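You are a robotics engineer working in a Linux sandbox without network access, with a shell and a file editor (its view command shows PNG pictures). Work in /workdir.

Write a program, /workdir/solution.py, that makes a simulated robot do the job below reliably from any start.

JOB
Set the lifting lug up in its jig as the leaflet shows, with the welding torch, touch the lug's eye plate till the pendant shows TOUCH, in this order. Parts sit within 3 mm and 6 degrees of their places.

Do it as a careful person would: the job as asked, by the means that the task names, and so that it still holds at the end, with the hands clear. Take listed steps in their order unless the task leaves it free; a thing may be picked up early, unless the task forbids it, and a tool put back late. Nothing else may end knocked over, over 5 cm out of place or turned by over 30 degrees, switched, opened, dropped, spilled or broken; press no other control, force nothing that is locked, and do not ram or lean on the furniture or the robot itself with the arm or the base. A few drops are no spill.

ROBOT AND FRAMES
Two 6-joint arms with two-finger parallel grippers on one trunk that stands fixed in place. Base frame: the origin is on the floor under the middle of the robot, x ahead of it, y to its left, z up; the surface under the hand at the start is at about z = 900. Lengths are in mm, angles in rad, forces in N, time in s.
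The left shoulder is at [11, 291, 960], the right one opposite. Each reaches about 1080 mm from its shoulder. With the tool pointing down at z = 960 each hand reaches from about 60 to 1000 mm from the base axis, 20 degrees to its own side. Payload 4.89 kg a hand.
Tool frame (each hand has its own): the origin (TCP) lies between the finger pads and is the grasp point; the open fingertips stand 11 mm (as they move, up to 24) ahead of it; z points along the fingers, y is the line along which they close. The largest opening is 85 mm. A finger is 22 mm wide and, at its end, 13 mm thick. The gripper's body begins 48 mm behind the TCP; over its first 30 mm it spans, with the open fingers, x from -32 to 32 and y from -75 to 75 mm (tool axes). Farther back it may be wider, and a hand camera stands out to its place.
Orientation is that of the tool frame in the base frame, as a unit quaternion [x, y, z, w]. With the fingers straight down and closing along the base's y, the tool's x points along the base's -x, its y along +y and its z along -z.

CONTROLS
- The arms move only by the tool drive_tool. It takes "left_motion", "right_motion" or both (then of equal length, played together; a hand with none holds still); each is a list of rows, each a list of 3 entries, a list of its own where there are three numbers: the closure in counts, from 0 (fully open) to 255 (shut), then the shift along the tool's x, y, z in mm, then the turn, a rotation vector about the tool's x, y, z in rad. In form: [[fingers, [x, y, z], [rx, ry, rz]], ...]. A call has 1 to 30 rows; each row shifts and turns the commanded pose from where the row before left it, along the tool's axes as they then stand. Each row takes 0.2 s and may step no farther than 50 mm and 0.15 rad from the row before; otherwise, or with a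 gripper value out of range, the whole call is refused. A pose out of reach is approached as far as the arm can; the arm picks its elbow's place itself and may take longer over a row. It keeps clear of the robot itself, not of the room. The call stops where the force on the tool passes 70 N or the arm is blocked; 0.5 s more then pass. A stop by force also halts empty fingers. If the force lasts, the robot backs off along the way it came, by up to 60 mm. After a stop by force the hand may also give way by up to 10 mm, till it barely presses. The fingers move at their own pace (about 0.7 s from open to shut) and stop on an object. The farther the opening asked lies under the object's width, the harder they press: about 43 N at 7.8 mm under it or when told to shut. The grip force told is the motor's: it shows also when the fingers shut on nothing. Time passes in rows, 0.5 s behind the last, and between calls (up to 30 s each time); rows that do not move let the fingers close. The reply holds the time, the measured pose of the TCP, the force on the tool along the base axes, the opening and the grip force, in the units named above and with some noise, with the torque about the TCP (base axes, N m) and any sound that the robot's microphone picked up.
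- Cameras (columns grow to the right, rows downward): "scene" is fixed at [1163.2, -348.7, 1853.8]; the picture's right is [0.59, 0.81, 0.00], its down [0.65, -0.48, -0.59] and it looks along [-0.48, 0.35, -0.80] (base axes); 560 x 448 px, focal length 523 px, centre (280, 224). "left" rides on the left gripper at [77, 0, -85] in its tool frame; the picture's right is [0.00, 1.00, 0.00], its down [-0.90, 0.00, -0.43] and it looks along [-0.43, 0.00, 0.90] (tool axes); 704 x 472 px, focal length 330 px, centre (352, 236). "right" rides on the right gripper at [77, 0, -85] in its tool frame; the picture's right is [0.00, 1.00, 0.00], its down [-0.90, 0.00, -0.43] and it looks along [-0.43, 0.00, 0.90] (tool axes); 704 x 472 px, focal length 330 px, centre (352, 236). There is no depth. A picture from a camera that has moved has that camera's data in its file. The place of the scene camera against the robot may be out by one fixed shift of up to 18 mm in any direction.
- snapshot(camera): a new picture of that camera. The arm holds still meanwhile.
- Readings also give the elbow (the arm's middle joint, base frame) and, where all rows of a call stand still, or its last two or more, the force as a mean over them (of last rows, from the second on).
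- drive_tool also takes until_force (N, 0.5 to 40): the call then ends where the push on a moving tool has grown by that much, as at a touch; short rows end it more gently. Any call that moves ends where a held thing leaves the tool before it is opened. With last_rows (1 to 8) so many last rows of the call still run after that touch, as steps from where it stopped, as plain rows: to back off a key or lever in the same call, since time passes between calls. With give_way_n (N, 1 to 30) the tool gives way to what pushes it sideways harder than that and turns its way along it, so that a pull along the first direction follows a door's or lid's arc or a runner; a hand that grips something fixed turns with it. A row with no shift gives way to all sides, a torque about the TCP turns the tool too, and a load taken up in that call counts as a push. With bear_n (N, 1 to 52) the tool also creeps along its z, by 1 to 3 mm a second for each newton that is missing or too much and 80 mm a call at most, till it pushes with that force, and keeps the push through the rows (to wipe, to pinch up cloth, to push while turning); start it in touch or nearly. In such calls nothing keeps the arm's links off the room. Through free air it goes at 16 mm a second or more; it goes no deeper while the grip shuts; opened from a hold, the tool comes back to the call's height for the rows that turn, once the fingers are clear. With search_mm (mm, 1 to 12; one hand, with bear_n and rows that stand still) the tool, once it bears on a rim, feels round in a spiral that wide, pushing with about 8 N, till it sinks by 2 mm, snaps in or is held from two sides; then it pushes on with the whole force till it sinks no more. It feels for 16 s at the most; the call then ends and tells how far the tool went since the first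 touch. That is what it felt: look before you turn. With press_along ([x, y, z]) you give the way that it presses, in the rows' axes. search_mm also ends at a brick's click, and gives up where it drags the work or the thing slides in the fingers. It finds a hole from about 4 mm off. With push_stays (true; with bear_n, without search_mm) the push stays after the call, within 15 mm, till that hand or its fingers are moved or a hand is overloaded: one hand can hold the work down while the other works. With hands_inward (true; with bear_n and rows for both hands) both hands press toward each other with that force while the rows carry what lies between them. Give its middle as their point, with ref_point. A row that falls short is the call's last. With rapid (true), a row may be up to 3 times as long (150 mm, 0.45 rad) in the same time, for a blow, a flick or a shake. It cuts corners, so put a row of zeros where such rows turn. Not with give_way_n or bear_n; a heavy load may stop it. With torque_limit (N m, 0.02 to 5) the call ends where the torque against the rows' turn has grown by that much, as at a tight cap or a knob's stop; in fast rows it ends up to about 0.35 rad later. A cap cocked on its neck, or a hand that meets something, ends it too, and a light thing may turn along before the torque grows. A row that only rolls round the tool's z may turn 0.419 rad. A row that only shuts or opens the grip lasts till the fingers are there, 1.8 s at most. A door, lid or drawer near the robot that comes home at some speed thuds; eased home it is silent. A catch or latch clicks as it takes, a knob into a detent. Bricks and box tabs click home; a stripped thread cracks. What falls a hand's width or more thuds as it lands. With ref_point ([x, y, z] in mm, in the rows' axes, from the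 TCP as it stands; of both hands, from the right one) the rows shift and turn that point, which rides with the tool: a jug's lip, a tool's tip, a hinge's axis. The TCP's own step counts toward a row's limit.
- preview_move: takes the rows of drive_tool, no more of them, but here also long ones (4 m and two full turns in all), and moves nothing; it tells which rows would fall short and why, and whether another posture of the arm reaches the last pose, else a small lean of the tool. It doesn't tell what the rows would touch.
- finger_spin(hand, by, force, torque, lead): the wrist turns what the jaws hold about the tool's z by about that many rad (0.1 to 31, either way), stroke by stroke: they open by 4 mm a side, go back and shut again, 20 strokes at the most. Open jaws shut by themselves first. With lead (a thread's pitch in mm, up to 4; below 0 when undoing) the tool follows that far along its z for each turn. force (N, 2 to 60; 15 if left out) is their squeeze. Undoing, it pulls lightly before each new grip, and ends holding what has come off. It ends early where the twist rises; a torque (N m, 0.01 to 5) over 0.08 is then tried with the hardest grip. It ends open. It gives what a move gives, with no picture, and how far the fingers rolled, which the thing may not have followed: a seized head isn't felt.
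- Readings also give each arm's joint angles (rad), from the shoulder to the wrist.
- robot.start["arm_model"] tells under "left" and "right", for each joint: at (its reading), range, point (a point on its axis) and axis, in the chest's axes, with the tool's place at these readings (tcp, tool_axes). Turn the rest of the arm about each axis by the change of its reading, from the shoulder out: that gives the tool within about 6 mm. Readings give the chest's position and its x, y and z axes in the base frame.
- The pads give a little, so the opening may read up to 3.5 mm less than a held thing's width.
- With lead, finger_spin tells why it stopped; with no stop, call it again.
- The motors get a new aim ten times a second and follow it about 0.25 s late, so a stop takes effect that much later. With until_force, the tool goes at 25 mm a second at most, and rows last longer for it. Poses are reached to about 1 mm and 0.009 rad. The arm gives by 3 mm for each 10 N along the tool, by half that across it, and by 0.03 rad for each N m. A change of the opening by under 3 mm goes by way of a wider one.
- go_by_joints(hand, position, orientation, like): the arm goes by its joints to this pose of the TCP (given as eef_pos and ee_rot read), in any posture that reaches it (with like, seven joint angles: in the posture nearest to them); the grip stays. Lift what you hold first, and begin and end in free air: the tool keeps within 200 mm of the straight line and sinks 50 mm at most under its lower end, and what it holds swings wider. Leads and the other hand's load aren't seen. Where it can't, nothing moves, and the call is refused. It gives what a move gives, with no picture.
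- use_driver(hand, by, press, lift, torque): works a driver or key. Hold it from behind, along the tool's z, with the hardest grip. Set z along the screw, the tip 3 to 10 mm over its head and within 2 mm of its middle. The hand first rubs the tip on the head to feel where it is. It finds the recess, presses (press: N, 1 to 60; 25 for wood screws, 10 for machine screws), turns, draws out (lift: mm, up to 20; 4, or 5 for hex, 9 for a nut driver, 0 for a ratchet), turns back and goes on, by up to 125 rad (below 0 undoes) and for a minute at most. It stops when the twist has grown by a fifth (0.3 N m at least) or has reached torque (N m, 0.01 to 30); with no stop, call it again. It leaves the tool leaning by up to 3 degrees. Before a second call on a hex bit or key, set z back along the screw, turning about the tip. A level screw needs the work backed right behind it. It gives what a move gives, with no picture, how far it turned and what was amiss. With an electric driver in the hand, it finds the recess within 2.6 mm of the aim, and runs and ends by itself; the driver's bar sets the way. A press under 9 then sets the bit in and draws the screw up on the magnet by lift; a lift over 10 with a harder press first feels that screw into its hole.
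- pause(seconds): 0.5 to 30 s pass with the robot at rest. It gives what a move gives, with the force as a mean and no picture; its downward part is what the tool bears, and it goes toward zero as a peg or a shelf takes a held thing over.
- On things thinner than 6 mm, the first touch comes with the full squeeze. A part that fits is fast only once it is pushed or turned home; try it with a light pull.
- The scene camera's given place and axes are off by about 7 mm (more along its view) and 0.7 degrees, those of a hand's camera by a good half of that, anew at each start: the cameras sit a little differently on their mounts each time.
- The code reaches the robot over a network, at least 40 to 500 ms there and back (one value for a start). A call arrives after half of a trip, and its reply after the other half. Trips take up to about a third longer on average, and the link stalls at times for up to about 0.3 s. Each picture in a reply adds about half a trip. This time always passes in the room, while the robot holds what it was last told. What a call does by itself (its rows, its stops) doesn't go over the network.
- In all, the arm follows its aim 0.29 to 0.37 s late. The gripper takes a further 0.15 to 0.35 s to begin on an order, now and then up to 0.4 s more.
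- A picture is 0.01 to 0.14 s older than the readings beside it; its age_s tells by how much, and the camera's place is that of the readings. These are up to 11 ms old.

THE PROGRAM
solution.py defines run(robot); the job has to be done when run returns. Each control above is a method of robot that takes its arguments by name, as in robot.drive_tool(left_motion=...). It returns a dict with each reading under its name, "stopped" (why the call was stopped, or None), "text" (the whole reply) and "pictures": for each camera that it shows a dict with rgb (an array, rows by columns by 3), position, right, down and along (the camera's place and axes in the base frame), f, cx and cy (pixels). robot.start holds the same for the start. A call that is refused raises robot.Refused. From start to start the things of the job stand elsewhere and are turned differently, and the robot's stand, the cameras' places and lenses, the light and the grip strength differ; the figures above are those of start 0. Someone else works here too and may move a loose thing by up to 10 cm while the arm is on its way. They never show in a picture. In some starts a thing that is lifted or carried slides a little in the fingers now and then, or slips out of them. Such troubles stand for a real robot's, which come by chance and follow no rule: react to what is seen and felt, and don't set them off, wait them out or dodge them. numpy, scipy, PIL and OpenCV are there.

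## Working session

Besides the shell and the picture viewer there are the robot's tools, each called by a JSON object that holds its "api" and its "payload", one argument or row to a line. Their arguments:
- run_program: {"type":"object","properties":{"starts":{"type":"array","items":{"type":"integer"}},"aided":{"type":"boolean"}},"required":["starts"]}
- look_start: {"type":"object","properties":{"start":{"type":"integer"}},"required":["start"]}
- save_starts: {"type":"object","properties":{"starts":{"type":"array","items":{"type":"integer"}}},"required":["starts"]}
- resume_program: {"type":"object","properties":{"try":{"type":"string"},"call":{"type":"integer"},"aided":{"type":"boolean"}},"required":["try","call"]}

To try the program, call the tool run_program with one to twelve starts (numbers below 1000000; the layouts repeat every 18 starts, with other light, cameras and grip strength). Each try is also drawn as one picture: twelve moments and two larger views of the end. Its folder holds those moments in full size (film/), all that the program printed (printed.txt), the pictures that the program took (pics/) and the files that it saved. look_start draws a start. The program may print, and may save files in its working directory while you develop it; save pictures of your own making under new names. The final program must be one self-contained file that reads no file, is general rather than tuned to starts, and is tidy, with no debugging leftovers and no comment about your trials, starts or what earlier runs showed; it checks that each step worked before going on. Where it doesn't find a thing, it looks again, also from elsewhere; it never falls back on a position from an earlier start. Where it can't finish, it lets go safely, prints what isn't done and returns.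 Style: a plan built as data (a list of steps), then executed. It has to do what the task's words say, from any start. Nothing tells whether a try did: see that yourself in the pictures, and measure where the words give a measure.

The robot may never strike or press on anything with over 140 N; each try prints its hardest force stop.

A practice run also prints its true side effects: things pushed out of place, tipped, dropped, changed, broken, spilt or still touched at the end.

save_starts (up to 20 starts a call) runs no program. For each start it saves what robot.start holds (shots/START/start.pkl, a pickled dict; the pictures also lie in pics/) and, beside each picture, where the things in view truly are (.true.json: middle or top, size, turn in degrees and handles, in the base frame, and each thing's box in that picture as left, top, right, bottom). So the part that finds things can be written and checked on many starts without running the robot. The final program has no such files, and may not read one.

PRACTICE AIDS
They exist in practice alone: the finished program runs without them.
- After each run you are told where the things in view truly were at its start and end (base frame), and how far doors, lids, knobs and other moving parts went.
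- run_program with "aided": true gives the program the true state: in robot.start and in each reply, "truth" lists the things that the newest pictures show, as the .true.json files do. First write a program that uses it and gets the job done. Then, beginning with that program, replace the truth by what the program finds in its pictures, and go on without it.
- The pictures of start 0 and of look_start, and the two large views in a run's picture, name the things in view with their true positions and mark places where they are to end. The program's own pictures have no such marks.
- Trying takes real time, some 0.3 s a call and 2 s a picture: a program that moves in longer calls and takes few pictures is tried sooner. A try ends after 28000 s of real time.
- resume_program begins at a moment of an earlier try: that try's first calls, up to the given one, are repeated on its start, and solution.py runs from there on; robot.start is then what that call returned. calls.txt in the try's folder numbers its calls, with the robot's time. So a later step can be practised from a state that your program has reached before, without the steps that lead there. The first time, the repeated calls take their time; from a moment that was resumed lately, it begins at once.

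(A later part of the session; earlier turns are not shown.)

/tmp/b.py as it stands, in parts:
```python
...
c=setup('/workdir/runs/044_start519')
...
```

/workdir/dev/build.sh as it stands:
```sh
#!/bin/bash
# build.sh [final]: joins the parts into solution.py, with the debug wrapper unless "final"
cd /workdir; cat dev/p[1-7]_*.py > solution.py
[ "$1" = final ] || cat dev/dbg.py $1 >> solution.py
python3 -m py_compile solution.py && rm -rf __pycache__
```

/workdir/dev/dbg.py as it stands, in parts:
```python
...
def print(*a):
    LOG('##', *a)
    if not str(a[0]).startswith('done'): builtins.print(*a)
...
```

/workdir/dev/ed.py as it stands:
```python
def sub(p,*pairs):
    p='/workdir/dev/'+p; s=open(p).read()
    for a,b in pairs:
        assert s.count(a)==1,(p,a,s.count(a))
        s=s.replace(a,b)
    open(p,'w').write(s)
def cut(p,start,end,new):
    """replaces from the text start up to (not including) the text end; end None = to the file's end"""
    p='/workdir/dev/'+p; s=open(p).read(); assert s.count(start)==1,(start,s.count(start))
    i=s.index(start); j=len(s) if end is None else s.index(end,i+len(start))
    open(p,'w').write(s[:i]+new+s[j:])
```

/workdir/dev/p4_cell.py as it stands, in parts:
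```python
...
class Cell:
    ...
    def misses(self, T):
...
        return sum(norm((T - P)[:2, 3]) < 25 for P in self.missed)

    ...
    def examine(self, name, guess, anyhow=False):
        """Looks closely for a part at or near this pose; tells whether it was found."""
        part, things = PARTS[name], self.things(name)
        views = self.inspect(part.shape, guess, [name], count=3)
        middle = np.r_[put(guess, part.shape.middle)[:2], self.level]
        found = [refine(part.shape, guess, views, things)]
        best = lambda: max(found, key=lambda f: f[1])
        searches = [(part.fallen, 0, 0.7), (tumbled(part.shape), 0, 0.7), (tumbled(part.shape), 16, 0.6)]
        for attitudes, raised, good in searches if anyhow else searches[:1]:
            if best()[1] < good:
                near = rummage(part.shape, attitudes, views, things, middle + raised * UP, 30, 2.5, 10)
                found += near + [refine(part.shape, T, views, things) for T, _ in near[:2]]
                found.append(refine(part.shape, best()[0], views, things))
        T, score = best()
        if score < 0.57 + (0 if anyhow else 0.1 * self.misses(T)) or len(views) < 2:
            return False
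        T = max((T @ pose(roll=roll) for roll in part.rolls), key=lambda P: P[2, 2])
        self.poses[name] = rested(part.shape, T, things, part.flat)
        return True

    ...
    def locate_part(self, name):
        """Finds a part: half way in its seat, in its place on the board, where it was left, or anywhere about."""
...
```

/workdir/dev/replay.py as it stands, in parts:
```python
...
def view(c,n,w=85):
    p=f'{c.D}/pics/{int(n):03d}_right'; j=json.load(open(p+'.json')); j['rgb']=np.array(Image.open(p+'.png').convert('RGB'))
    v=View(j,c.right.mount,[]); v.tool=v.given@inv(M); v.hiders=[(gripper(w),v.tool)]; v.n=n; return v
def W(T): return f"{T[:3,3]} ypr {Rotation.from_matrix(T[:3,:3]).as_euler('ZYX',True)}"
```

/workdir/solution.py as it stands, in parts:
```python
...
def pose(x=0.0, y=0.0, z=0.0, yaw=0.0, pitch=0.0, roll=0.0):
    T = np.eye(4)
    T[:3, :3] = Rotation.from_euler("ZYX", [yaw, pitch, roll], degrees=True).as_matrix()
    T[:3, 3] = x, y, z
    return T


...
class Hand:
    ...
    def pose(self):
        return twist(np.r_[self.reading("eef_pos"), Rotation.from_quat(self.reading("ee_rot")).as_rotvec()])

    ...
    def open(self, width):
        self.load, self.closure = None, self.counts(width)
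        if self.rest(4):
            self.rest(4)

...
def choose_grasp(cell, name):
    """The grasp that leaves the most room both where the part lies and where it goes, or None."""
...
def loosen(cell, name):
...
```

```bash
cd /workdir; python3 - <<'E'
exec(open('dev/ed.py').read())
sub('p4_cell.py',
 ("if score < 0.57 + (0 if anyhow else 0.1 * self.misses(T)) or len(views) < 2:", "if score < (0.66 if self.misses(T) and not anyhow else 0.57) or len(views) < 2:"))
E
dev/build.sh final; cat > /tmp/d.py <<'E'
exec(open('/tmp/b.py').read().split("v=view(c,331")[0])
c.poses[name]=pose(570.4,-103.4,924.2,62.9,0,-90)
print('swap',loosen(c,name),W(c.poses[name]),W(c.poses['outer gusset']))
c.locate=lambda n:[view(c,363),view(c,365)]
c.locate_part(name); print(W(inv(c.poses['board'])@c.poses[name]), choose_grasp(c,name) is not None)
c.locate_part('pin'); print(W(inv(c.poses['board'])@c.poses['pin']))
c.examine=lambda *a:print('examine') or True
c.locate_part('outer gusset'); print(W(c.poses['outer gusset']))
E
timeout 100 python3 /tmp/d.py; diff dev/sol_043.py solution.py | head -70
```

```text
jig 0.87 [438.5 101.  900.1] ypr [177.   0.   0.]
board 0.8 [ 503.4 -121.5  899.9] ypr [-117.8   -0.    -0. ]
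pendant 0.51 [ 627.2 -274.6  900.1] ypr [-88.2  -0.    0. ]
swap True [591.6 -57.3 917.8] ypr [-27.8   0.   -0. ] [ 570.4 -103.4  924.2] ypr [ 62.9   0.  -90. ]
1052a1053,1056
>     def misses(self, T):
>         """How often the hand has gone for something here in vain."""
>         return sum(norm((T - P)[:2, 3]) < 25 for P in self.missed)
> 
1074c1078
<         if set(PARTS) <= set(self.poses):
---
>         if set(PARTS) <= set(self.poses) and not self.troubled:
1185c1189
<         if score < 0.57 or len(views) < 2:
---
>         if score < (0.66 if self.misses(T) and not anyhow else 0.57) or len(views) < 2:
1231a1236,1237
>             rests = [rest for rest in self.free_rests(name) if name not in self.poses
>                      or self.poses[name][2, 2] > 0.7 and apart(rest, self.poses[name])[0] < 25]
1233c1239
<                               self.things(*PARTS), NEAR) for rest in self.free_rests(name)]
---
>                               self.things(*PARTS), NEAR) for rest in rests]
1235,1238c1241,1242
<             misses = lambda T: sum(norm((T - P)[:2, 3]) < 25 for P in self.missed)
<             noted = lambda T: name in self.poses and apart(T, self.poses[name])[0] < 20
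<             if found := [(score + 0.15 * noted(T), T) for T, score in found if score > 0.58 + 0.12 * misses(T)]:
<                 self.poses[name] = max(found, key=lambda f: f[0])[1]
---
>             if found := [(T, score) for T, score in found if score > 0.58 + 0.12 * self.misses(T)]:
>                 self.poses[name] = max(found, key=lambda f: f[1])[0]
1355,1358c1359,1362
<     for _, T, flat in sorted(options, key=lambda o: o[0]):
<         if not part.slot or choose_pinch(cell, name, flat, True):
<             return T
<     raise Failed(f"there is no place to lay the {name} down")
---
>     if not options:
>         raise Failed(f"there is no place to lay the {name} down")
>     options.sort(key=lambda o: o[0])
>     return next((T for _, T, flat in options if not part.slot or choose_pinch(cell, name, flat, True)), options[0][1])
1573,1575c1577,1583
<     """Makes a start on a part that lies awkwardly: pinches it, slides it into the open, or takes out the part
<     that was set in last. Tells whether one of these can be done."""
<     lies = cell.poses[name]
---
>     """Makes a start on a part that lies awkwardly: lets its twin go first, pinches it, slides it into the open,
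>     or takes out the part that was set in last. Tells whether one of these can be done."""
>     lies, twin = cell.poses[name], "outer gusset"
>     beside_lug = apart(lies, cell.lug)[0] < 90
>     if name == "inner gusset" and not beside_lug and cell.on_board(twin) and choose_grasp(cell, twin):
>         cell.poses[name], cell.poses[twin] = cell.poses[twin], lies
>         return True
1581c1589
<         if len(cell.seated) < 2 or apart(lies, cell.lug)[0] > 90 or not (g := choose_grasp(cell, cell.seated[-1])):
---
>         if len(cell.seated) < 2 or not beside_lug or not (g := choose_grasp(cell, cell.seated[-1])):
Traceback (most recent call last):
  File "/tmp/d.py", line 5, in <module>
    c.locate_part(name); print(W(inv(c.poses['board'])@c.poses[name]), choose_grasp(c,name) is not None)
    ~~~~~~~~~~~~~^^^^^^
  File "<string>", line 1245, in locate_part
  File "<string>", line 1178, in examine
  File "<string>", line 1099, in inspect
  File "<string>", line 884, in travel
  File "<string>", line 838, in go
  File "<string>", line 834, in move
  File "<string>", line 799, in drive
  File "<string>", line 1022, in call
AttributeError: 'R' object has no attribute 'drive_tool'
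```

{"api": "run_program", "payload": {
  "starts": [519,524,527,528,529,530,531,532],
  "aided": false
}}

```text
start 519: the program ran to its end; ended at 2374 s after 971 calls; force stops 0; side effects: none; picture: runs/045_start519/film.png
truly, at the start (base frame, mm): lug jig middle [437.0, 101.0, 946.0], turned 177.0 degrees; slotted pad middle [427.0, -94.0, 920.0], turned -89.0 degrees; eye plate middle [483.0, -205.0, 949.0], turned -90.0 degrees; gusset middle [483.0, -52.0, 929.0], turned 0.0 degrees; gusset middle [483.0, -112.0, 929.0], turned 0.0 degrees; locating pin middle [411.0, -214.0, 930.0], turned -90.0 degrees; welding torch middle [804.0, 188.0, 917.0], turned 118.0 degrees; parts board middle [435.0, -150.0, 915.0], turned -90.0 degrees; arc enable button middle [582.0, -224.0, 961.0], slid to -0.0 (shut 0.0, open 2.0); clear button middle [583.0, -259.0, 963.0], slid to -0.0 (shut 0.0, open 2.0); voltage trim knob middle [622.0, -214.0, 971.0], turned to -0.0 degrees (shut -90.0, open 90.0); gas test button middle [585.0, -294.0, 961.0], slid to -0.0 (shut 0.0, open 2.0); wire jog button middle [586.0, -329.0, 961.0], slid to -0.0 (shut 0.0, open 2.0); pendant power switch middle [662.0, -214.0, 964.0], turned to 12.0 degrees (shut -12.0, open 12.0); leaflet middle [435.0, 455.0, 1033.0], turned -90.0 degrees; control pendant middle [631.0, -275.0, 933.0], turned -88.0 degrees
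truly, at the end (base frame, mm): lug jig middle [437.0, 101.0, 946.0], turned 177.0 degrees; slotted pad middle [438.0, 111.0, 920.0], turned 177.0 degrees; eye plate middle [438.0, 111.0, 955.0], turned 177.0 degrees; gusset middle [437.0, 96.0, 936.0], turned -93.0 degrees; gusset middle [438.0, 126.0, 936.0], turned 87.0 degrees; locating pin middle [436.0, 86.0, 972.0], turned 177.0 degrees; welding torch middle [802.0, 188.0, 917.0], turned 110.0 degrees; clear button middle [583.0, -259.0, 963.0], slid to -0.0 (shut 0.0, open 2.0); arc enable button middle [582.0, -224.0, 961.0], slid to -0.0 (shut 0.0, open 2.0); gas test button middle [585.0, -294.0, 961.0], slid to -0.0 (shut 0.0, open 2.0); wire jog button middle [586.0, -329.0, 961.0], slid to -0.0 (shut 0.0, open 2.0); voltage trim knob middle [622.0, -214.0, 971.0], turned to -0.0 degrees (shut -90.0, open 90.0); parts board middle [435.0, -150.0, 915.0], turned -90.0 degrees; jog direction switch middle [627.0, -330.0, 964.0], turned to -12.0 degrees (shut -12.0, open 12.0); emergency stop button middle [662.0, -329.0, 979.0], slid to 0.0 (shut 0.0, open 5.0); control pendant middle [631.0, -275.0, 933.0], turned -88.0 degrees
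truly, parts that move: arc enable button slides from 0 (shut) to 2 (open) mm: -0 at the start, -0 to -0 on the way, -0 at the end; clear button slides from 0 (shut) to 2 (open) mm: -0 at the start, -0 to -0 on the way, -0 at the end; voltage trim knob turns from -90 (shut) to 90 (open) degrees: -0 at the start, -0 to -0 on the way, -0 at the end; gas test button slides from 0 (shut) to 2 (open) mm: -0 at the start, -0 to -0 on the way, -0 at the end; wire jog button slides from 0 (shut) to 2 (open) mm: -0 at the start, -0 to -0 on the way, -0 at the end; pendant power switch turns from -12 (shut) to 12 (open) degrees: 12 at the start, 12 to 12 on the way, 12 at the end; jog direction switch turns from -12 (shut) to 12 (open) degrees: -12 at the start, -12 to -12 on the way, -12 at the end; emergency stop button slides from 0 (shut) to 5 (open) mm: 0 at the start, 0 to 0 on the way, 0 at the end
trouble (stand a gusset between the eye plate and the post): the thing slipped out of the fingers
trouble (stand a gusset between the eye plate and the post): the thing slipped out of the fingers
trouble (stand a gusset between the eye plate and the post): the thing slipped out of the fingers
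trouble (stand a gusset between the eye plate and the post): the thing slipped out of the fingers
trouble (stand a gusset on the other side): the right hand did not catch hold
trouble (push the pin through the eye plate and the post): the pin did not go in
trouble (push the pin through the eye plate and the post): the pin did not go in
trouble (push the pin through the eye plate and the post): the pin did not go in
trouble (push the pin through the eye plate and the post): the pin did not go in
done

start 524: the program ran to its end; ended at 647 s after 267 calls; force stops 0; side effects: none; picture: runs/045_start524/film.png
truly, at the start (base frame, mm): lug jig middle [585.0, 15.0, 946.0], turned -90.0 degrees; slotted pad middle [514.0, -153.0, 920.0], turned 179.0 degrees; eye plate middle [633.0, -305.0, 949.0], turned -90.0 degrees; gusset middle [633.0, -152.0, 929.0], turned 0.0 degrees; gusset middle [633.0, -212.0, 929.0], turned 0.0 degrees; locating pin middle [561.0, -314.0, 930.0], turned -90.0 degrees; welding torch middle [954.0, 88.0, 917.0], turned 118.0 degrees; leaflet middle [585.0, 355.0, 1033.0], turned -90.0 degrees; parts board middle [585.0, -250.0, 915.0], turned -90.0 degrees; arc enable button middle [732.0, -324.0, 961.0], slid to -0.0 (shut 0.0, open 2.0); steel base plate middle [740.0, 153.0, 905.0], turned -90.0 degrees; clear button middle [733.0, -359.0, 963.0], slid to -0.0 (shut 0.0, open 2.0); gas test button middle [735.0, -394.0, 961.0], slid to -0.0 (shut 0.0, open 2.0); upright steel tab middle [782.0, 145.0, 929.0], turned -90.0 degrees; wire jog button middle [736.0, -429.0, 961.0], slid to -0.0 (shut 0.0, open 2.0); short stop pin middle [729.0, 270.0, 910.0], turned -90.0 degrees
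truly, at the end (base frame, mm): lug jig middle [585.0, 15.0, 946.0], turned -90.0 degrees; slotted pad middle [575.0, 15.0, 920.0], turned -90.0 degrees; eye plate middle [575.0, 15.0, 955.0], turned 90.0 degrees; gusset middle [560.0, 15.0, 936.0], turned -180.0 degrees; gusset middle [590.0, 15.0, 936.0], turned 0.0 degrees; locating pin middle [600.0, 16.0, 972.0], turned -91.0 degrees; welding torch middle [956.0, 95.0, 917.0], turned 112.0 degrees; parts board middle [585.0, -251.0, 915.0], turned -89.0 degrees; arc enable button middle [732.0, -324.0, 961.0], slid to -0.0 (shut 0.0, open 2.0)
truly, parts that move: arc enable button slides from 0 (shut) to 2 (open) mm: -0 at the start, -0 to -0 on the way, -0 at the end; clear button slides from 0 (shut) to 2 (open) mm: -0 at the start, -0 to -0 on the way, -0 at the end; gas test button slides from 0 (shut) to 2 (open) mm: -0 at the start, -0 to -0 on the way, -0 at the end; wire jog button slides from 0 (shut) to 2 (open) mm: -0 at the start, -0 to -0 on the way, -0 at the end; voltage trim knob turns from -90 (shut) to 90 (open) degrees: -0 at the start, -0 to -0 on the way, -0 at the end; jog direction switch turns from -12 (shut) to 12 (open) degrees: -12 at the start, -12 to -12 on the way, -12 at the end; pendant power switch turns from -12 (shut) to 12 (open) degrees: 12 at the start, 12 to 12 on the way, 12 at the end; emergency stop button slides from 0 (shut) to 5 (open) mm: 0 at the start, 0 to 0 on the way, 0 at the end
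done

start 527: the program ran to its end; ended at 728 s after 267 calls; force stops 0; side effects: none; picture: runs/045_start527/film.png
truly, at the start (base frame, mm): lug jig middle [585.0, 65.0, 946.0], turned -90.0 degrees; slotted pad middle [523.0, -143.0, 920.0], turned 137.0 degrees; eye plate middle [633.0, -255.0, 949.0], turned -90.0 degrees; gusset middle [633.0, -102.0, 929.0], turned 0.0 degrees; gusset middle [633.0, -162.0, 929.0], turned 0.0 degrees; locating pin middle [561.0, -265.0, 930.0], turned -90.0 degrees; welding torch middle [954.0, 138.0, 917.0], turned 118.0 degrees; parts board middle [585.0, -200.0, 915.0], turned -90.0 degrees; leaflet middle [585.0, 405.0, 1033.0], turned -90.0 degrees; arc enable button middle [732.0, -274.0, 961.0], slid to -0.0 (shut 0.0, open 2.0); clear button middle [733.0, -309.0, 963.0], slid to -0.0 (shut 0.0, open 2.0)
truly, at the end (base frame, mm): lug jig middle [585.0, 65.0, 946.0], turned -90.0 degrees; slotted pad middle [575.0, 65.0, 920.0], turned 90.0 degrees; eye plate middle [575.0, 65.0, 955.0], turned -90.0 degrees; gusset middle [560.0, 65.0, 936.0], turned 180.0 degrees; gusset middle [590.0, 65.0, 936.0], turned 0.0 degrees; locating pin middle [600.0, 65.0, 972.0], turned -90.0 degrees; welding torch middle [952.0, 140.0, 917.0], turned 113.0 degrees; parts board middle [585.0, -200.0, 915.0], turned -90.0 degrees; arc enable button middle [732.0, -274.0, 961.0], slid to -0.0 (shut 0.0, open 2.0); clear button middle [733.0, -309.0, 963.0], slid to -0.0 (shut 0.0, open 2.0)
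truly, parts that move: arc enable button slides from 0 (shut) to 2 (open) mm: -0 at the start, -0 to -0 on the way, -0 at the end; clear button slides from 0 (shut) to 2 (open) mm: -0 at the start, -0 to -0 on the way, -0 at the end; voltage trim knob turns from -90 (shut) to 90 (open) degrees: -0 at the start, -0 to -0 on the way, -0 at the end; gas test button slides from 0 (shut) to 2 (open) mm: -0 at the start, -0 to -0 on the way, -0 at the end; pendant power switch turns from -12 (shut) to 12 (open) degrees: 12 at the start, 12 to 12 on the way, 12 at the end; wire jog button slides from 0 (shut) to 2 (open) mm: -0 at the start, -0 to -0 on the way, -0 at the end; jog direction switch turns from -12 (shut) to 12 (open) degrees: -12 at the start, -12 to -12 on the way, -12 at the end; torch trigger turns from 0 (shut) to 9 (open) degrees: -0 at the start, -0 to -0 on the way, -0 at the end
done

start 528: the program ran to its end; ended at 828 s after 293 calls; force stops 0; side effects: none; picture: runs/045_start528/film.png
truly, at the start (base frame, mm): lug jig middle [545.0, 154.0, 946.0], turned 117.0 degrees; slotted pad middle [472.0, -17.0, 920.0], turned 92.0 degrees; eye plate middle [583.0, -155.0, 949.0], turned -90.0 degrees; gusset middle [583.0, -2.0, 929.0], turned 0.0 degrees; gusset middle [583.0, -62.0, 929.0], turned 0.0 degrees; locating pin middle [511.0, -165.0, 930.0], turned -90.0 degrees; welding torch middle [904.0, 238.0, 917.0], turned 118.0 degrees; leaflet middle [535.0, 505.0, 1033.0], turned -90.0 degrees; arc enable button middle [682.0, -174.0, 961.0], slid to -0.0 (shut 0.0, open 2.0); clear button middle [683.0, -209.0, 963.0], slid to -0.0 (shut 0.0, open 2.0); voltage trim knob middle [722.0, -164.0, 971.0], turned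 to -0.0 degrees (shut -90.0, open 90.0); parts board middle [535.0, -100.0, 915.0], turned -90.0 degrees; gas test button middle [685.0, -244.0, 961.0], slid to -0.0 (shut 0.0, open 2.0); wire jog button middle [686.0, -279.0, 961.0], slid to -0.0 (shut 0.0, open 2.0); pendant power switch middle [762.0, -164.0, 964.0], turned to 12.0 degrees (shut -12.0, open 12.0); short stop pin middle [679.0, 420.0, 910.0], turned -90.0 degrees
truly, at the end (base frame, mm): lug jig middle [545.0, 154.0, 946.0], turned 117.0 degrees; slotted pad middle [554.0, 158.0, 920.0], turned -63.0 degrees; eye plate middle [554.0, 158.0, 955.0], turned -63.0 degrees; gusset middle [567.0, 165.0, 936.0], turned 27.0 degrees; gusset middle [540.0, 151.0, 936.0], turned -153.0 degrees; locating pin middle [532.0, 146.0, 972.0], turned 116.0 degrees; welding torch middle [903.0, 237.0, 917.0], turned 109.0 degrees; parts board middle [535.0, -99.0, 915.0], turned -90.0 degrees; clear button middle [683.0, -209.0, 963.0], slid to -0.0 (shut 0.0, open 2.0); gas test button middle [685.0, -244.0, 961.0], slid to -0.0 (shut 0.0, open 2.0); wire jog button middle [686.0, -279.0, 961.0], slid to -0.0 (shut 0.0, open 2.0); arc enable button middle [682.0, -174.0, 961.0], slid to -0.0 (shut 0.0, open 2.0); leaflet middle [534.0, 504.0, 1033.0], turned -90.0 degrees; voltage trim knob middle [722.0, -164.0, 971.0], turned to -0.0 degrees (shut -90.0, open 90.0); jog direction switch middle [727.0, -281.0, 964.0], turned to -12.0 degrees (shut -12.0, open 12.0)
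truly, parts that move: arc enable button slides from 0 (shut) to 2 (open) mm: -0 at the start, -0 to -0 on the way, -0 at the end; clear button slides from 0 (shut) to 2 (open) mm: -0 at the start, -0 to -0 on the way, -0 at the end; voltage trim knob turns from -90 (shut) to 90 (open) degrees: -0 at the start, -0 to -0 on the way, -0 at the end; gas test button slides from 0 (shut) to 2 (open) mm: -0 at the start, -0 to -0 on the way, -0 at the end; wire jog button slides from 0 (shut) to 2 (open) mm: -0 at the start, -0 to -0 on the way, -0 at the end; pendant power switch turns from -12 (shut) to 12 (open) degrees: 12 at the start, 12 to 12 on the way, 12 at the end; jog direction switch turns from -12 (shut) to 12 (open) degrees: -12 at the start, -12 to -12 on the way, -12 at the end; emergency stop button slides from 0 (shut) to 5 (open) mm: 0 at the start, 0 to 0 on the way, 0 at the end
done

start 529: the program ran to its end; ended at 981 s after 423 calls; force stops 0; side effects: none; picture: runs/045_start529/film.png
truly, at the start (base frame, mm): lug jig middle [467.0, 39.0, 946.0], turned 165.0 degrees; slotted pad middle [410.0, -163.0, 920.0], turned -43.0 degrees; eye plate middle [533.0, -305.0, 949.0], turned -90.0 degrees; gusset middle [533.0, -152.0, 929.0], turned 0.0 degrees; gusset middle [533.0, -212.0, 929.0], turned 0.0 degrees; locating pin middle [461.0, -315.0, 930.0], turned -90.0 degrees; welding torch middle [854.0, 88.0, 917.0], turned 118.0 degrees; arc enable button middle [632.0, -324.0, 961.0], slid to -0.0 (shut 0.0, open 2.0); clear button middle [633.0, -359.0, 963.0], slid to -0.0 (shut 0.0, open 2.0); voltage trim knob middle [672.0, -314.0, 971.0], turned to -0.0 degrees (shut -90.0, open 90.0); parts board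 middle [485.0, -250.0, 915.0], turned -90.0 degrees; gas test button middle [635.0, -394.0, 961.0], slid to -0.0 (shut 0.0, open 2.0); pendant power switch middle [712.0, -314.0, 964.0], turned to 12.0 degrees (shut -12.0, open 12.0); wire jog button middle [636.0, -429.0, 961.0], slid to -0.0 (shut 0.0, open 2.0); control pendant middle [681.0, -375.0, 933.0], turned -88.0 degrees; jog direction switch middle [677.0, -431.0, 964.0], turned to -12.0 degrees (shut -12.0, open 12.0)
truly, at the end (base frame, mm): lug jig middle [467.0, 39.0, 946.0], turned 165.0 degrees; slotted pad middle [470.0, 49.0, 920.0], turned -15.0 degrees; eye plate middle [470.0, 49.0, 955.0], turned -15.0 degrees; gusset middle [474.0, 63.0, 936.0], turned 75.0 degrees; gusset middle [466.0, 34.0, 936.0], turned -105.0 degrees; locating pin middle [464.0, 26.0, 972.0], turned 164.0 degrees; welding torch middle [852.0, 86.0, 917.0], turned 110.0 degrees; parts board middle [485.0, -250.0, 915.0], turned -90.0 degrees; arc enable button middle [632.0, -324.0, 961.0], slid to -0.0 (shut 0.0, open 2.0); clear button middle [633.0, -359.0, 963.0], slid to -0.0 (shut 0.0, open 2.0); voltage trim knob middle [672.0, -314.0, 971.0], turned to -0.0 degrees (shut -90.0, open 90.0); gas test button middle [635.0, -394.0, 961.0], slid to -0.0 (shut 0.0, open 2.0); wire jog button middle [636.0, -429.0, 961.0], slid to -0.0 (shut 0.0, open 2.0); pendant power switch middle [712.0, -314.0, 964.0], turned to 12.0 degrees (shut -12.0, open 12.0); control pendant middle [681.0, -375.0, 933.0], turned -88.0 degrees; jog direction switch middle [677.0, -431.0, 964.0], turned to -12.0 degrees (shut -12.0, open 12.0)
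truly, parts that move: arc enable button slides from 0 (shut) to 2 (open) mm: -0 at the start, -0 to -0 on the way, -0 at the end; clear button slides from 0 (shut) to 2 (open) mm: -0 at the start, -0 to -0 on the way, -0 at the end; voltage trim knob turns from -90 (shut) to 90 (open) degrees: -0 at the start, -0 to -0 on the way, -0 at the end; gas test button slides from 0 (shut) to 2 (open) mm: -0 at the start, -0 to -0 on the way, -0 at the end; pendant power switch turns from -12 (shut) to 12 (open) degrees: 12 at the start, 12 to 12 on the way, 12 at the end; wire jog button slides from 0 (shut) to 2 (open) mm: -0 at the start, -0 to -0 on the way, -0 at the end; jog direction switch turns from -12 (shut) to 12 (open) degrees: -12 at the start, -12 to -12 on the way, -12 at the end; emergency stop button slides from 0 (shut) to 5 (open) mm: 0 at the start, 0 to 0 on the way, 0 at the end
trouble (set the pad on the dowels): the thing slipped out of the fingers
trouble (push the pin through the eye plate and the post): the pin did not go in
done

start 530: the program ran to its end; ended at 679 s after 282 calls; force stops 0; side effects: none; picture: runs/045_start530/film.png
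truly, at the start (base frame, mm): lug jig middle [535.0, 115.0, 946.0], turned -90.0 degrees; slotted pad middle [513.0, -47.0, 920.0], turned -92.0 degrees; eye plate middle [597.0, -174.0, 949.0], turned -92.0 degrees; gusset middle [601.0, -21.0, 929.0], turned -2.0 degrees; gusset middle [600.0, -81.0, 929.0], turned -2.0 degrees; locating pin middle [525.0, -182.0, 930.0], turned -92.0 degrees; welding torch middle [904.0, 188.0, 917.0], turned 118.0 degrees; parts board middle [551.0, -118.0, 915.0], turned -92.0 degrees; leaflet middle [535.0, 455.0, 1033.0], turned -90.0 degrees; arc enable button middle [682.0, -224.0, 961.0], slid to -0.0 (shut 0.0, open 2.0); clear button middle [683.0, -259.0, 963.0], slid to -0.0 (shut 0.0, open 2.0); voltage trim knob middle [722.0, -214.0, 971.0], turned to -0.0 degrees (shut -90.0, open 90.0); steel base plate middle [691.0, 253.0, 905.0], turned -90.0 degrees; short stop pin middle [679.0, 370.0, 910.0], turned -90.0 degrees; upright steel tab middle [732.0, 245.0, 929.0], turned -90.0 degrees; pendant power switch middle [762.0, -214.0, 964.0], turned to 12.0 degrees (shut -12.0, open 12.0)
truly, at the end (base frame, mm): lug jig middle [535.0, 115.0, 946.0], turned -90.0 degrees; slotted pad middle [525.0, 115.0, 920.0], turned -90.0 degrees; eye plate middle [525.0, 115.0, 955.0], turned -90.0 degrees; gusset middle [510.0, 115.0, 936.0], turned -180.0 degrees; gusset middle [541.0, 115.0, 936.0], turned 0.0 degrees; locating pin middle [550.0, 115.0, 972.0], turned -90.0 degrees; welding torch middle [900.0, 188.0, 917.0], turned 111.0 degrees; parts board middle [551.0, -118.0, 915.0], turned -92.0 degrees; clear button middle [683.0, -259.0, 963.0], slid to -0.0 (shut 0.0, open 2.0); arc enable button middle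 [682.0, -224.0, 961.0], slid to -0.0 (shut 0.0, open 2.0); gas test button middle [685.0, -294.0, 961.0], slid to -0.0 (shut 0.0, open 2.0); wire jog button middle [686.0, -329.0, 961.0], slid to -0.0 (shut 0.0, open 2.0); voltage trim knob middle [722.0, -214.0, 971.0], turned to -0.0 degrees (shut -90.0, open 90.0); leaflet middle [535.0, 455.0, 1033.0], turned -90.0 degrees; jog direction switch middle [727.0, -331.0, 964.0], turned to -12.0 degrees (shut -12.0, open 12.0)
truly, parts that move: arc enable button slides from 0 (shut) to 2 (open) mm: -0 at the start, -0 to -0 on the way, -0 at the end; clear button slides from 0 (shut) to 2 (open) mm: -0 at the start, -0 to -0 on the way, -0 at the end; voltage trim knob turns from -90 (shut) to 90 (open) degrees: -0 at the start, -0 to -0 on the way, -0 at the end; pendant power switch turns from -12 (shut) to 12 (open) degrees: 12 at the start, 12 to 12 on the way, 12 at the end; jog direction switch turns from -12 (shut) to 12 (open) degrees: -12 at the start, -12 to -12 on the way, -12 at the end; emergency stop button slides from 0 (shut) to 5 (open) mm: 0 at the start, 0 to 0 on the way, 0 at the end; gas test button slides from 0 (shut) to 2 (open) mm: -0 at the start, -0 to -0 on the way, -0 at the end; wire jog button slides from 0 (shut) to 2 (open) mm: -0 at the start, -0 to -0 on the way, -0 at the end
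done

start 531: the program ran to its end; ended at 703 s after 287 calls; force stops 0; side effects: none; picture: runs/045_start531/film.png
truly, at the start (base frame, mm): lug jig middle [525.0, 140.0, 946.0], turned 14.0 degrees; slotted pad middle [473.0, -64.0, 920.0], turned -108.0 degrees; eye plate middle [583.0, -205.0, 949.0], turned -90.0 degrees; gusset middle [583.0, -52.0, 929.0], turned 0.0 degrees; gusset middle [583.0, -112.0, 929.0], turned 0.0 degrees; locating pin middle [511.0, -214.0, 930.0], turned -90.0 degrees; welding torch middle [904.0, 188.0, 917.0], turned 118.0 degrees; parts board middle [535.0, -150.0, 915.0], turned -90.0 degrees; arc enable button middle [682.0, -224.0, 961.0], slid to -0.0 (shut 0.0, open 2.0); clear button middle [683.0, -259.0, 963.0], slid to -0.0 (shut 0.0, open 2.0); leaflet middle [535.0, 455.0, 1033.0], turned -90.0 degrees; gas test button middle [685.0, -294.0, 961.0], slid to -0.0 (shut 0.0, open 2.0); voltage trim knob middle [722.0, -214.0, 971.0], turned to -0.0 degrees (shut -90.0, open 90.0); wire jog button middle [686.0, -329.0, 961.0], slid to -0.0 (shut 0.0, open 2.0); pendant power switch middle [762.0, -214.0, 964.0], turned to 12.0 degrees (shut -12.0, open 12.0); jog direction switch middle [727.0, -330.0, 964.0], turned to -12.0 degrees (shut -12.0, open 12.0)
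truly, at the end (base frame, mm): lug jig middle [525.0, 139.0, 946.0], turned 14.0 degrees; slotted pad middle [527.0, 129.0, 920.0], turned 14.0 degrees; eye plate middle [527.0, 129.0, 955.0], turned -166.0 degrees; gusset middle [530.0, 114.0, 936.0], turned -76.0 degrees; locating pin middle [521.0, 153.0, 972.0], turned 14.0 degrees; welding torch middle [901.0, 188.0, 917.0], turned 111.0 degrees; parts board middle [535.0, -150.0, 915.0], turned -90.0 degrees; clear button middle [683.0, -259.0, 963.0], slid to -0.0 (shut 0.0, open 2.0); arc enable button middle [682.0, -224.0, 961.0], slid to -0.0 (shut 0.0, open 2.0); gas test button middle [685.0, -294.0, 961.0], slid to -0.0 (shut 0.0, open 2.0); wire jog button middle [686.0, -329.0, 961.0], slid to -0.0 (shut 0.0, open 2.0); voltage trim knob middle [722.0, -214.0, 971.0], turned to -0.0 degrees (shut -90.0, open 90.0); leaflet middle [535.0, 455.0, 1033.0], turned -90.0 degrees; jog direction switch middle [727.0, -330.0, 964.0], turned to -12.0 degrees (shut -12.0, open 12.0)
truly, parts that move: arc enable button slides from 0 (shut) to 2 (open) mm: -0 at the start, -0 to -0 on the way, -0 at the end; clear button slides from 0 (shut) to 2 (open) mm: -0 at the start, -0 to -0 on the way, -0 at the end; gas test button slides from 0 (shut) to 2 (open) mm: -0 at the start, -0 to -0 on the way, -0 at the end; voltage trim knob turns from -90 (shut) to 90 (open) degrees: -0 at the start, -0 to -0 on the way, -0 at the end; wire jog button slides from 0 (shut) to 2 (open) mm: -0 at the start, -0 to -0 on the way, -0 at the end; pendant power switch turns from -12 (shut) to 12 (open) degrees: 12 at the start, 12 to 12 on the way, 12 at the end; jog direction switch turns from -12 (shut) to 12 (open) degrees: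 -12 at the start, -12 to -12 on the way, -12 at the end; emergency stop button slides from 0 (shut) to 5 (open) mm: 0 at the start, 0 to 0 on the way, 0 at the end
done

start 532: the program ran to its end; ended at 673 s after 269 calls; force stops 0; side effects: none; picture: runs/045_start532/film.png
truly, at the start (base frame, mm): lug jig middle [408.0, -3.0, 946.0], turned -41.0 degrees; slotted pad middle [390.0, -208.0, 920.0], turned 100.0 degrees; eye plate middle [483.0, -305.0, 949.0], turned -90.0 degrees; gusset middle [483.0, -152.0, 929.0], turned 0.0 degrees; gusset middle [483.0, -212.0, 929.0], turned 0.0 degrees; locating pin middle [411.0, -314.0, 930.0], turned -90.0 degrees; welding torch middle [804.0, 88.0, 917.0], turned 118.0 degrees; clear button middle [583.0, -359.0, 963.0], slid to -0.0 (shut 0.0, open 2.0); gas test button middle [585.0, -394.0, 961.0], slid to -0.0 (shut 0.0, open 2.0); arc enable button middle [582.0, -324.0, 961.0], slid to -0.0 (shut 0.0, open 2.0); wire jog button middle [586.0, -429.0, 961.0], slid to -0.0 (shut 0.0, open 2.0); voltage trim knob middle [622.0, -314.0, 971.0], turned to -0.0 degrees (shut -90.0, open 90.0); jog direction switch middle [627.0, -430.0, 964.0], turned to -12.0 degrees (shut -12.0, open 12.0); emergency stop button middle [662.0, -429.0, 979.0], slid to 0.0 (shut 0.0, open 5.0); pendant power switch middle [662.0, -314.0, 964.0], turned to 12.0 degrees (shut -12.0, open 12.0); control pendant middle [631.0, -375.0, 933.0], turned -88.0 degrees
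truly, at the end (base frame, mm): lug jig middle [407.0, -3.0, 946.0], turned -41.0 degrees; slotted pad middle [401.0, -11.0, 920.0], turned 139.0 degrees; eye plate middle [401.0, -11.0, 955.0], turned -41.0 degrees; gusset middle [391.0, -22.0, 936.0], turned -131.0 degrees; locating pin middle [417.0, 8.0, 972.0], turned -41.0 degrees; welding torch middle [801.0, 90.0, 917.0], turned 112.0 degrees; parts board middle [435.0, -249.0, 915.0], turned -90.0 degrees; arc enable button middle [582.0, -324.0, 961.0], slid to -0.0 (shut 0.0, open 2.0); clear button middle [583.0, -359.0, 963.0], slid to -0.0 (shut 0.0, open 2.0); voltage trim knob middle [622.0, -314.0, 971.0], turned to -0.0 degrees (shut -90.0, open 90.0); gas test button middle [585.0, -394.0, 961.0], slid to -0.0 (shut 0.0, open 2.0); pendant power switch middle [662.0, -314.0, 964.0], turned to 12.0 degrees (shut -12.0, open 12.0); control pendant middle [631.0, -375.0, 933.0], turned -88.0 degrees; jog direction switch middle [627.0, -430.0, 964.0], turned to -12.0 degrees (shut -12.0, open 12.0); emergency stop button middle [662.0, -429.0, 979.0], slid to 0.0 (shut 0.0, open 5.0); leaflet middle [435.0, 355.0, 1033.0], turned -90.0 degrees
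truly, parts that move: clear button slides from 0 (shut) to 2 (open) mm: -0 at the start, -0 to -0 on the way, -0 at the end; gas test button slides from 0 (shut) to 2 (open) mm: -0 at the start, -0 to -0 on the way, -0 at the end; arc enable button slides from 0 (shut) to 2 (open) mm: -0 at the start, -0 to -0 on the way, -0 at the end; wire jog button slides from 0 (shut) to 2 (open) mm: -0 at the start, -0 to -0 on the way, -0 at the end; voltage trim knob turns from -90 (shut) to 90 (open) degrees: -0 at the start, -0 to -0 on the way, -0 at the end; jog direction switch turns from -12 (shut) to 12 (open) degrees: -12 at the start, -12 to -12 on the way, -12 at the end; emergency stop button slides from 0 (shut) to 5 (open) mm: 0 at the start, 0 to 0 on the way, 0 at the end; pendant power switch turns from -12 (shut) to 12 (open) degrees: 12 at the start, 12 to 12 on the way, 12 at the end
done
```

```bash
cd /workdir; ls; md5sum solution.py; wc solution.py
```

```text
dev
pics
runs
shots
solution.py
start0
d42e228e29b2f0fd64c85d1e82e3169b  solution.py
  2041  12973 101537 solution.py
```

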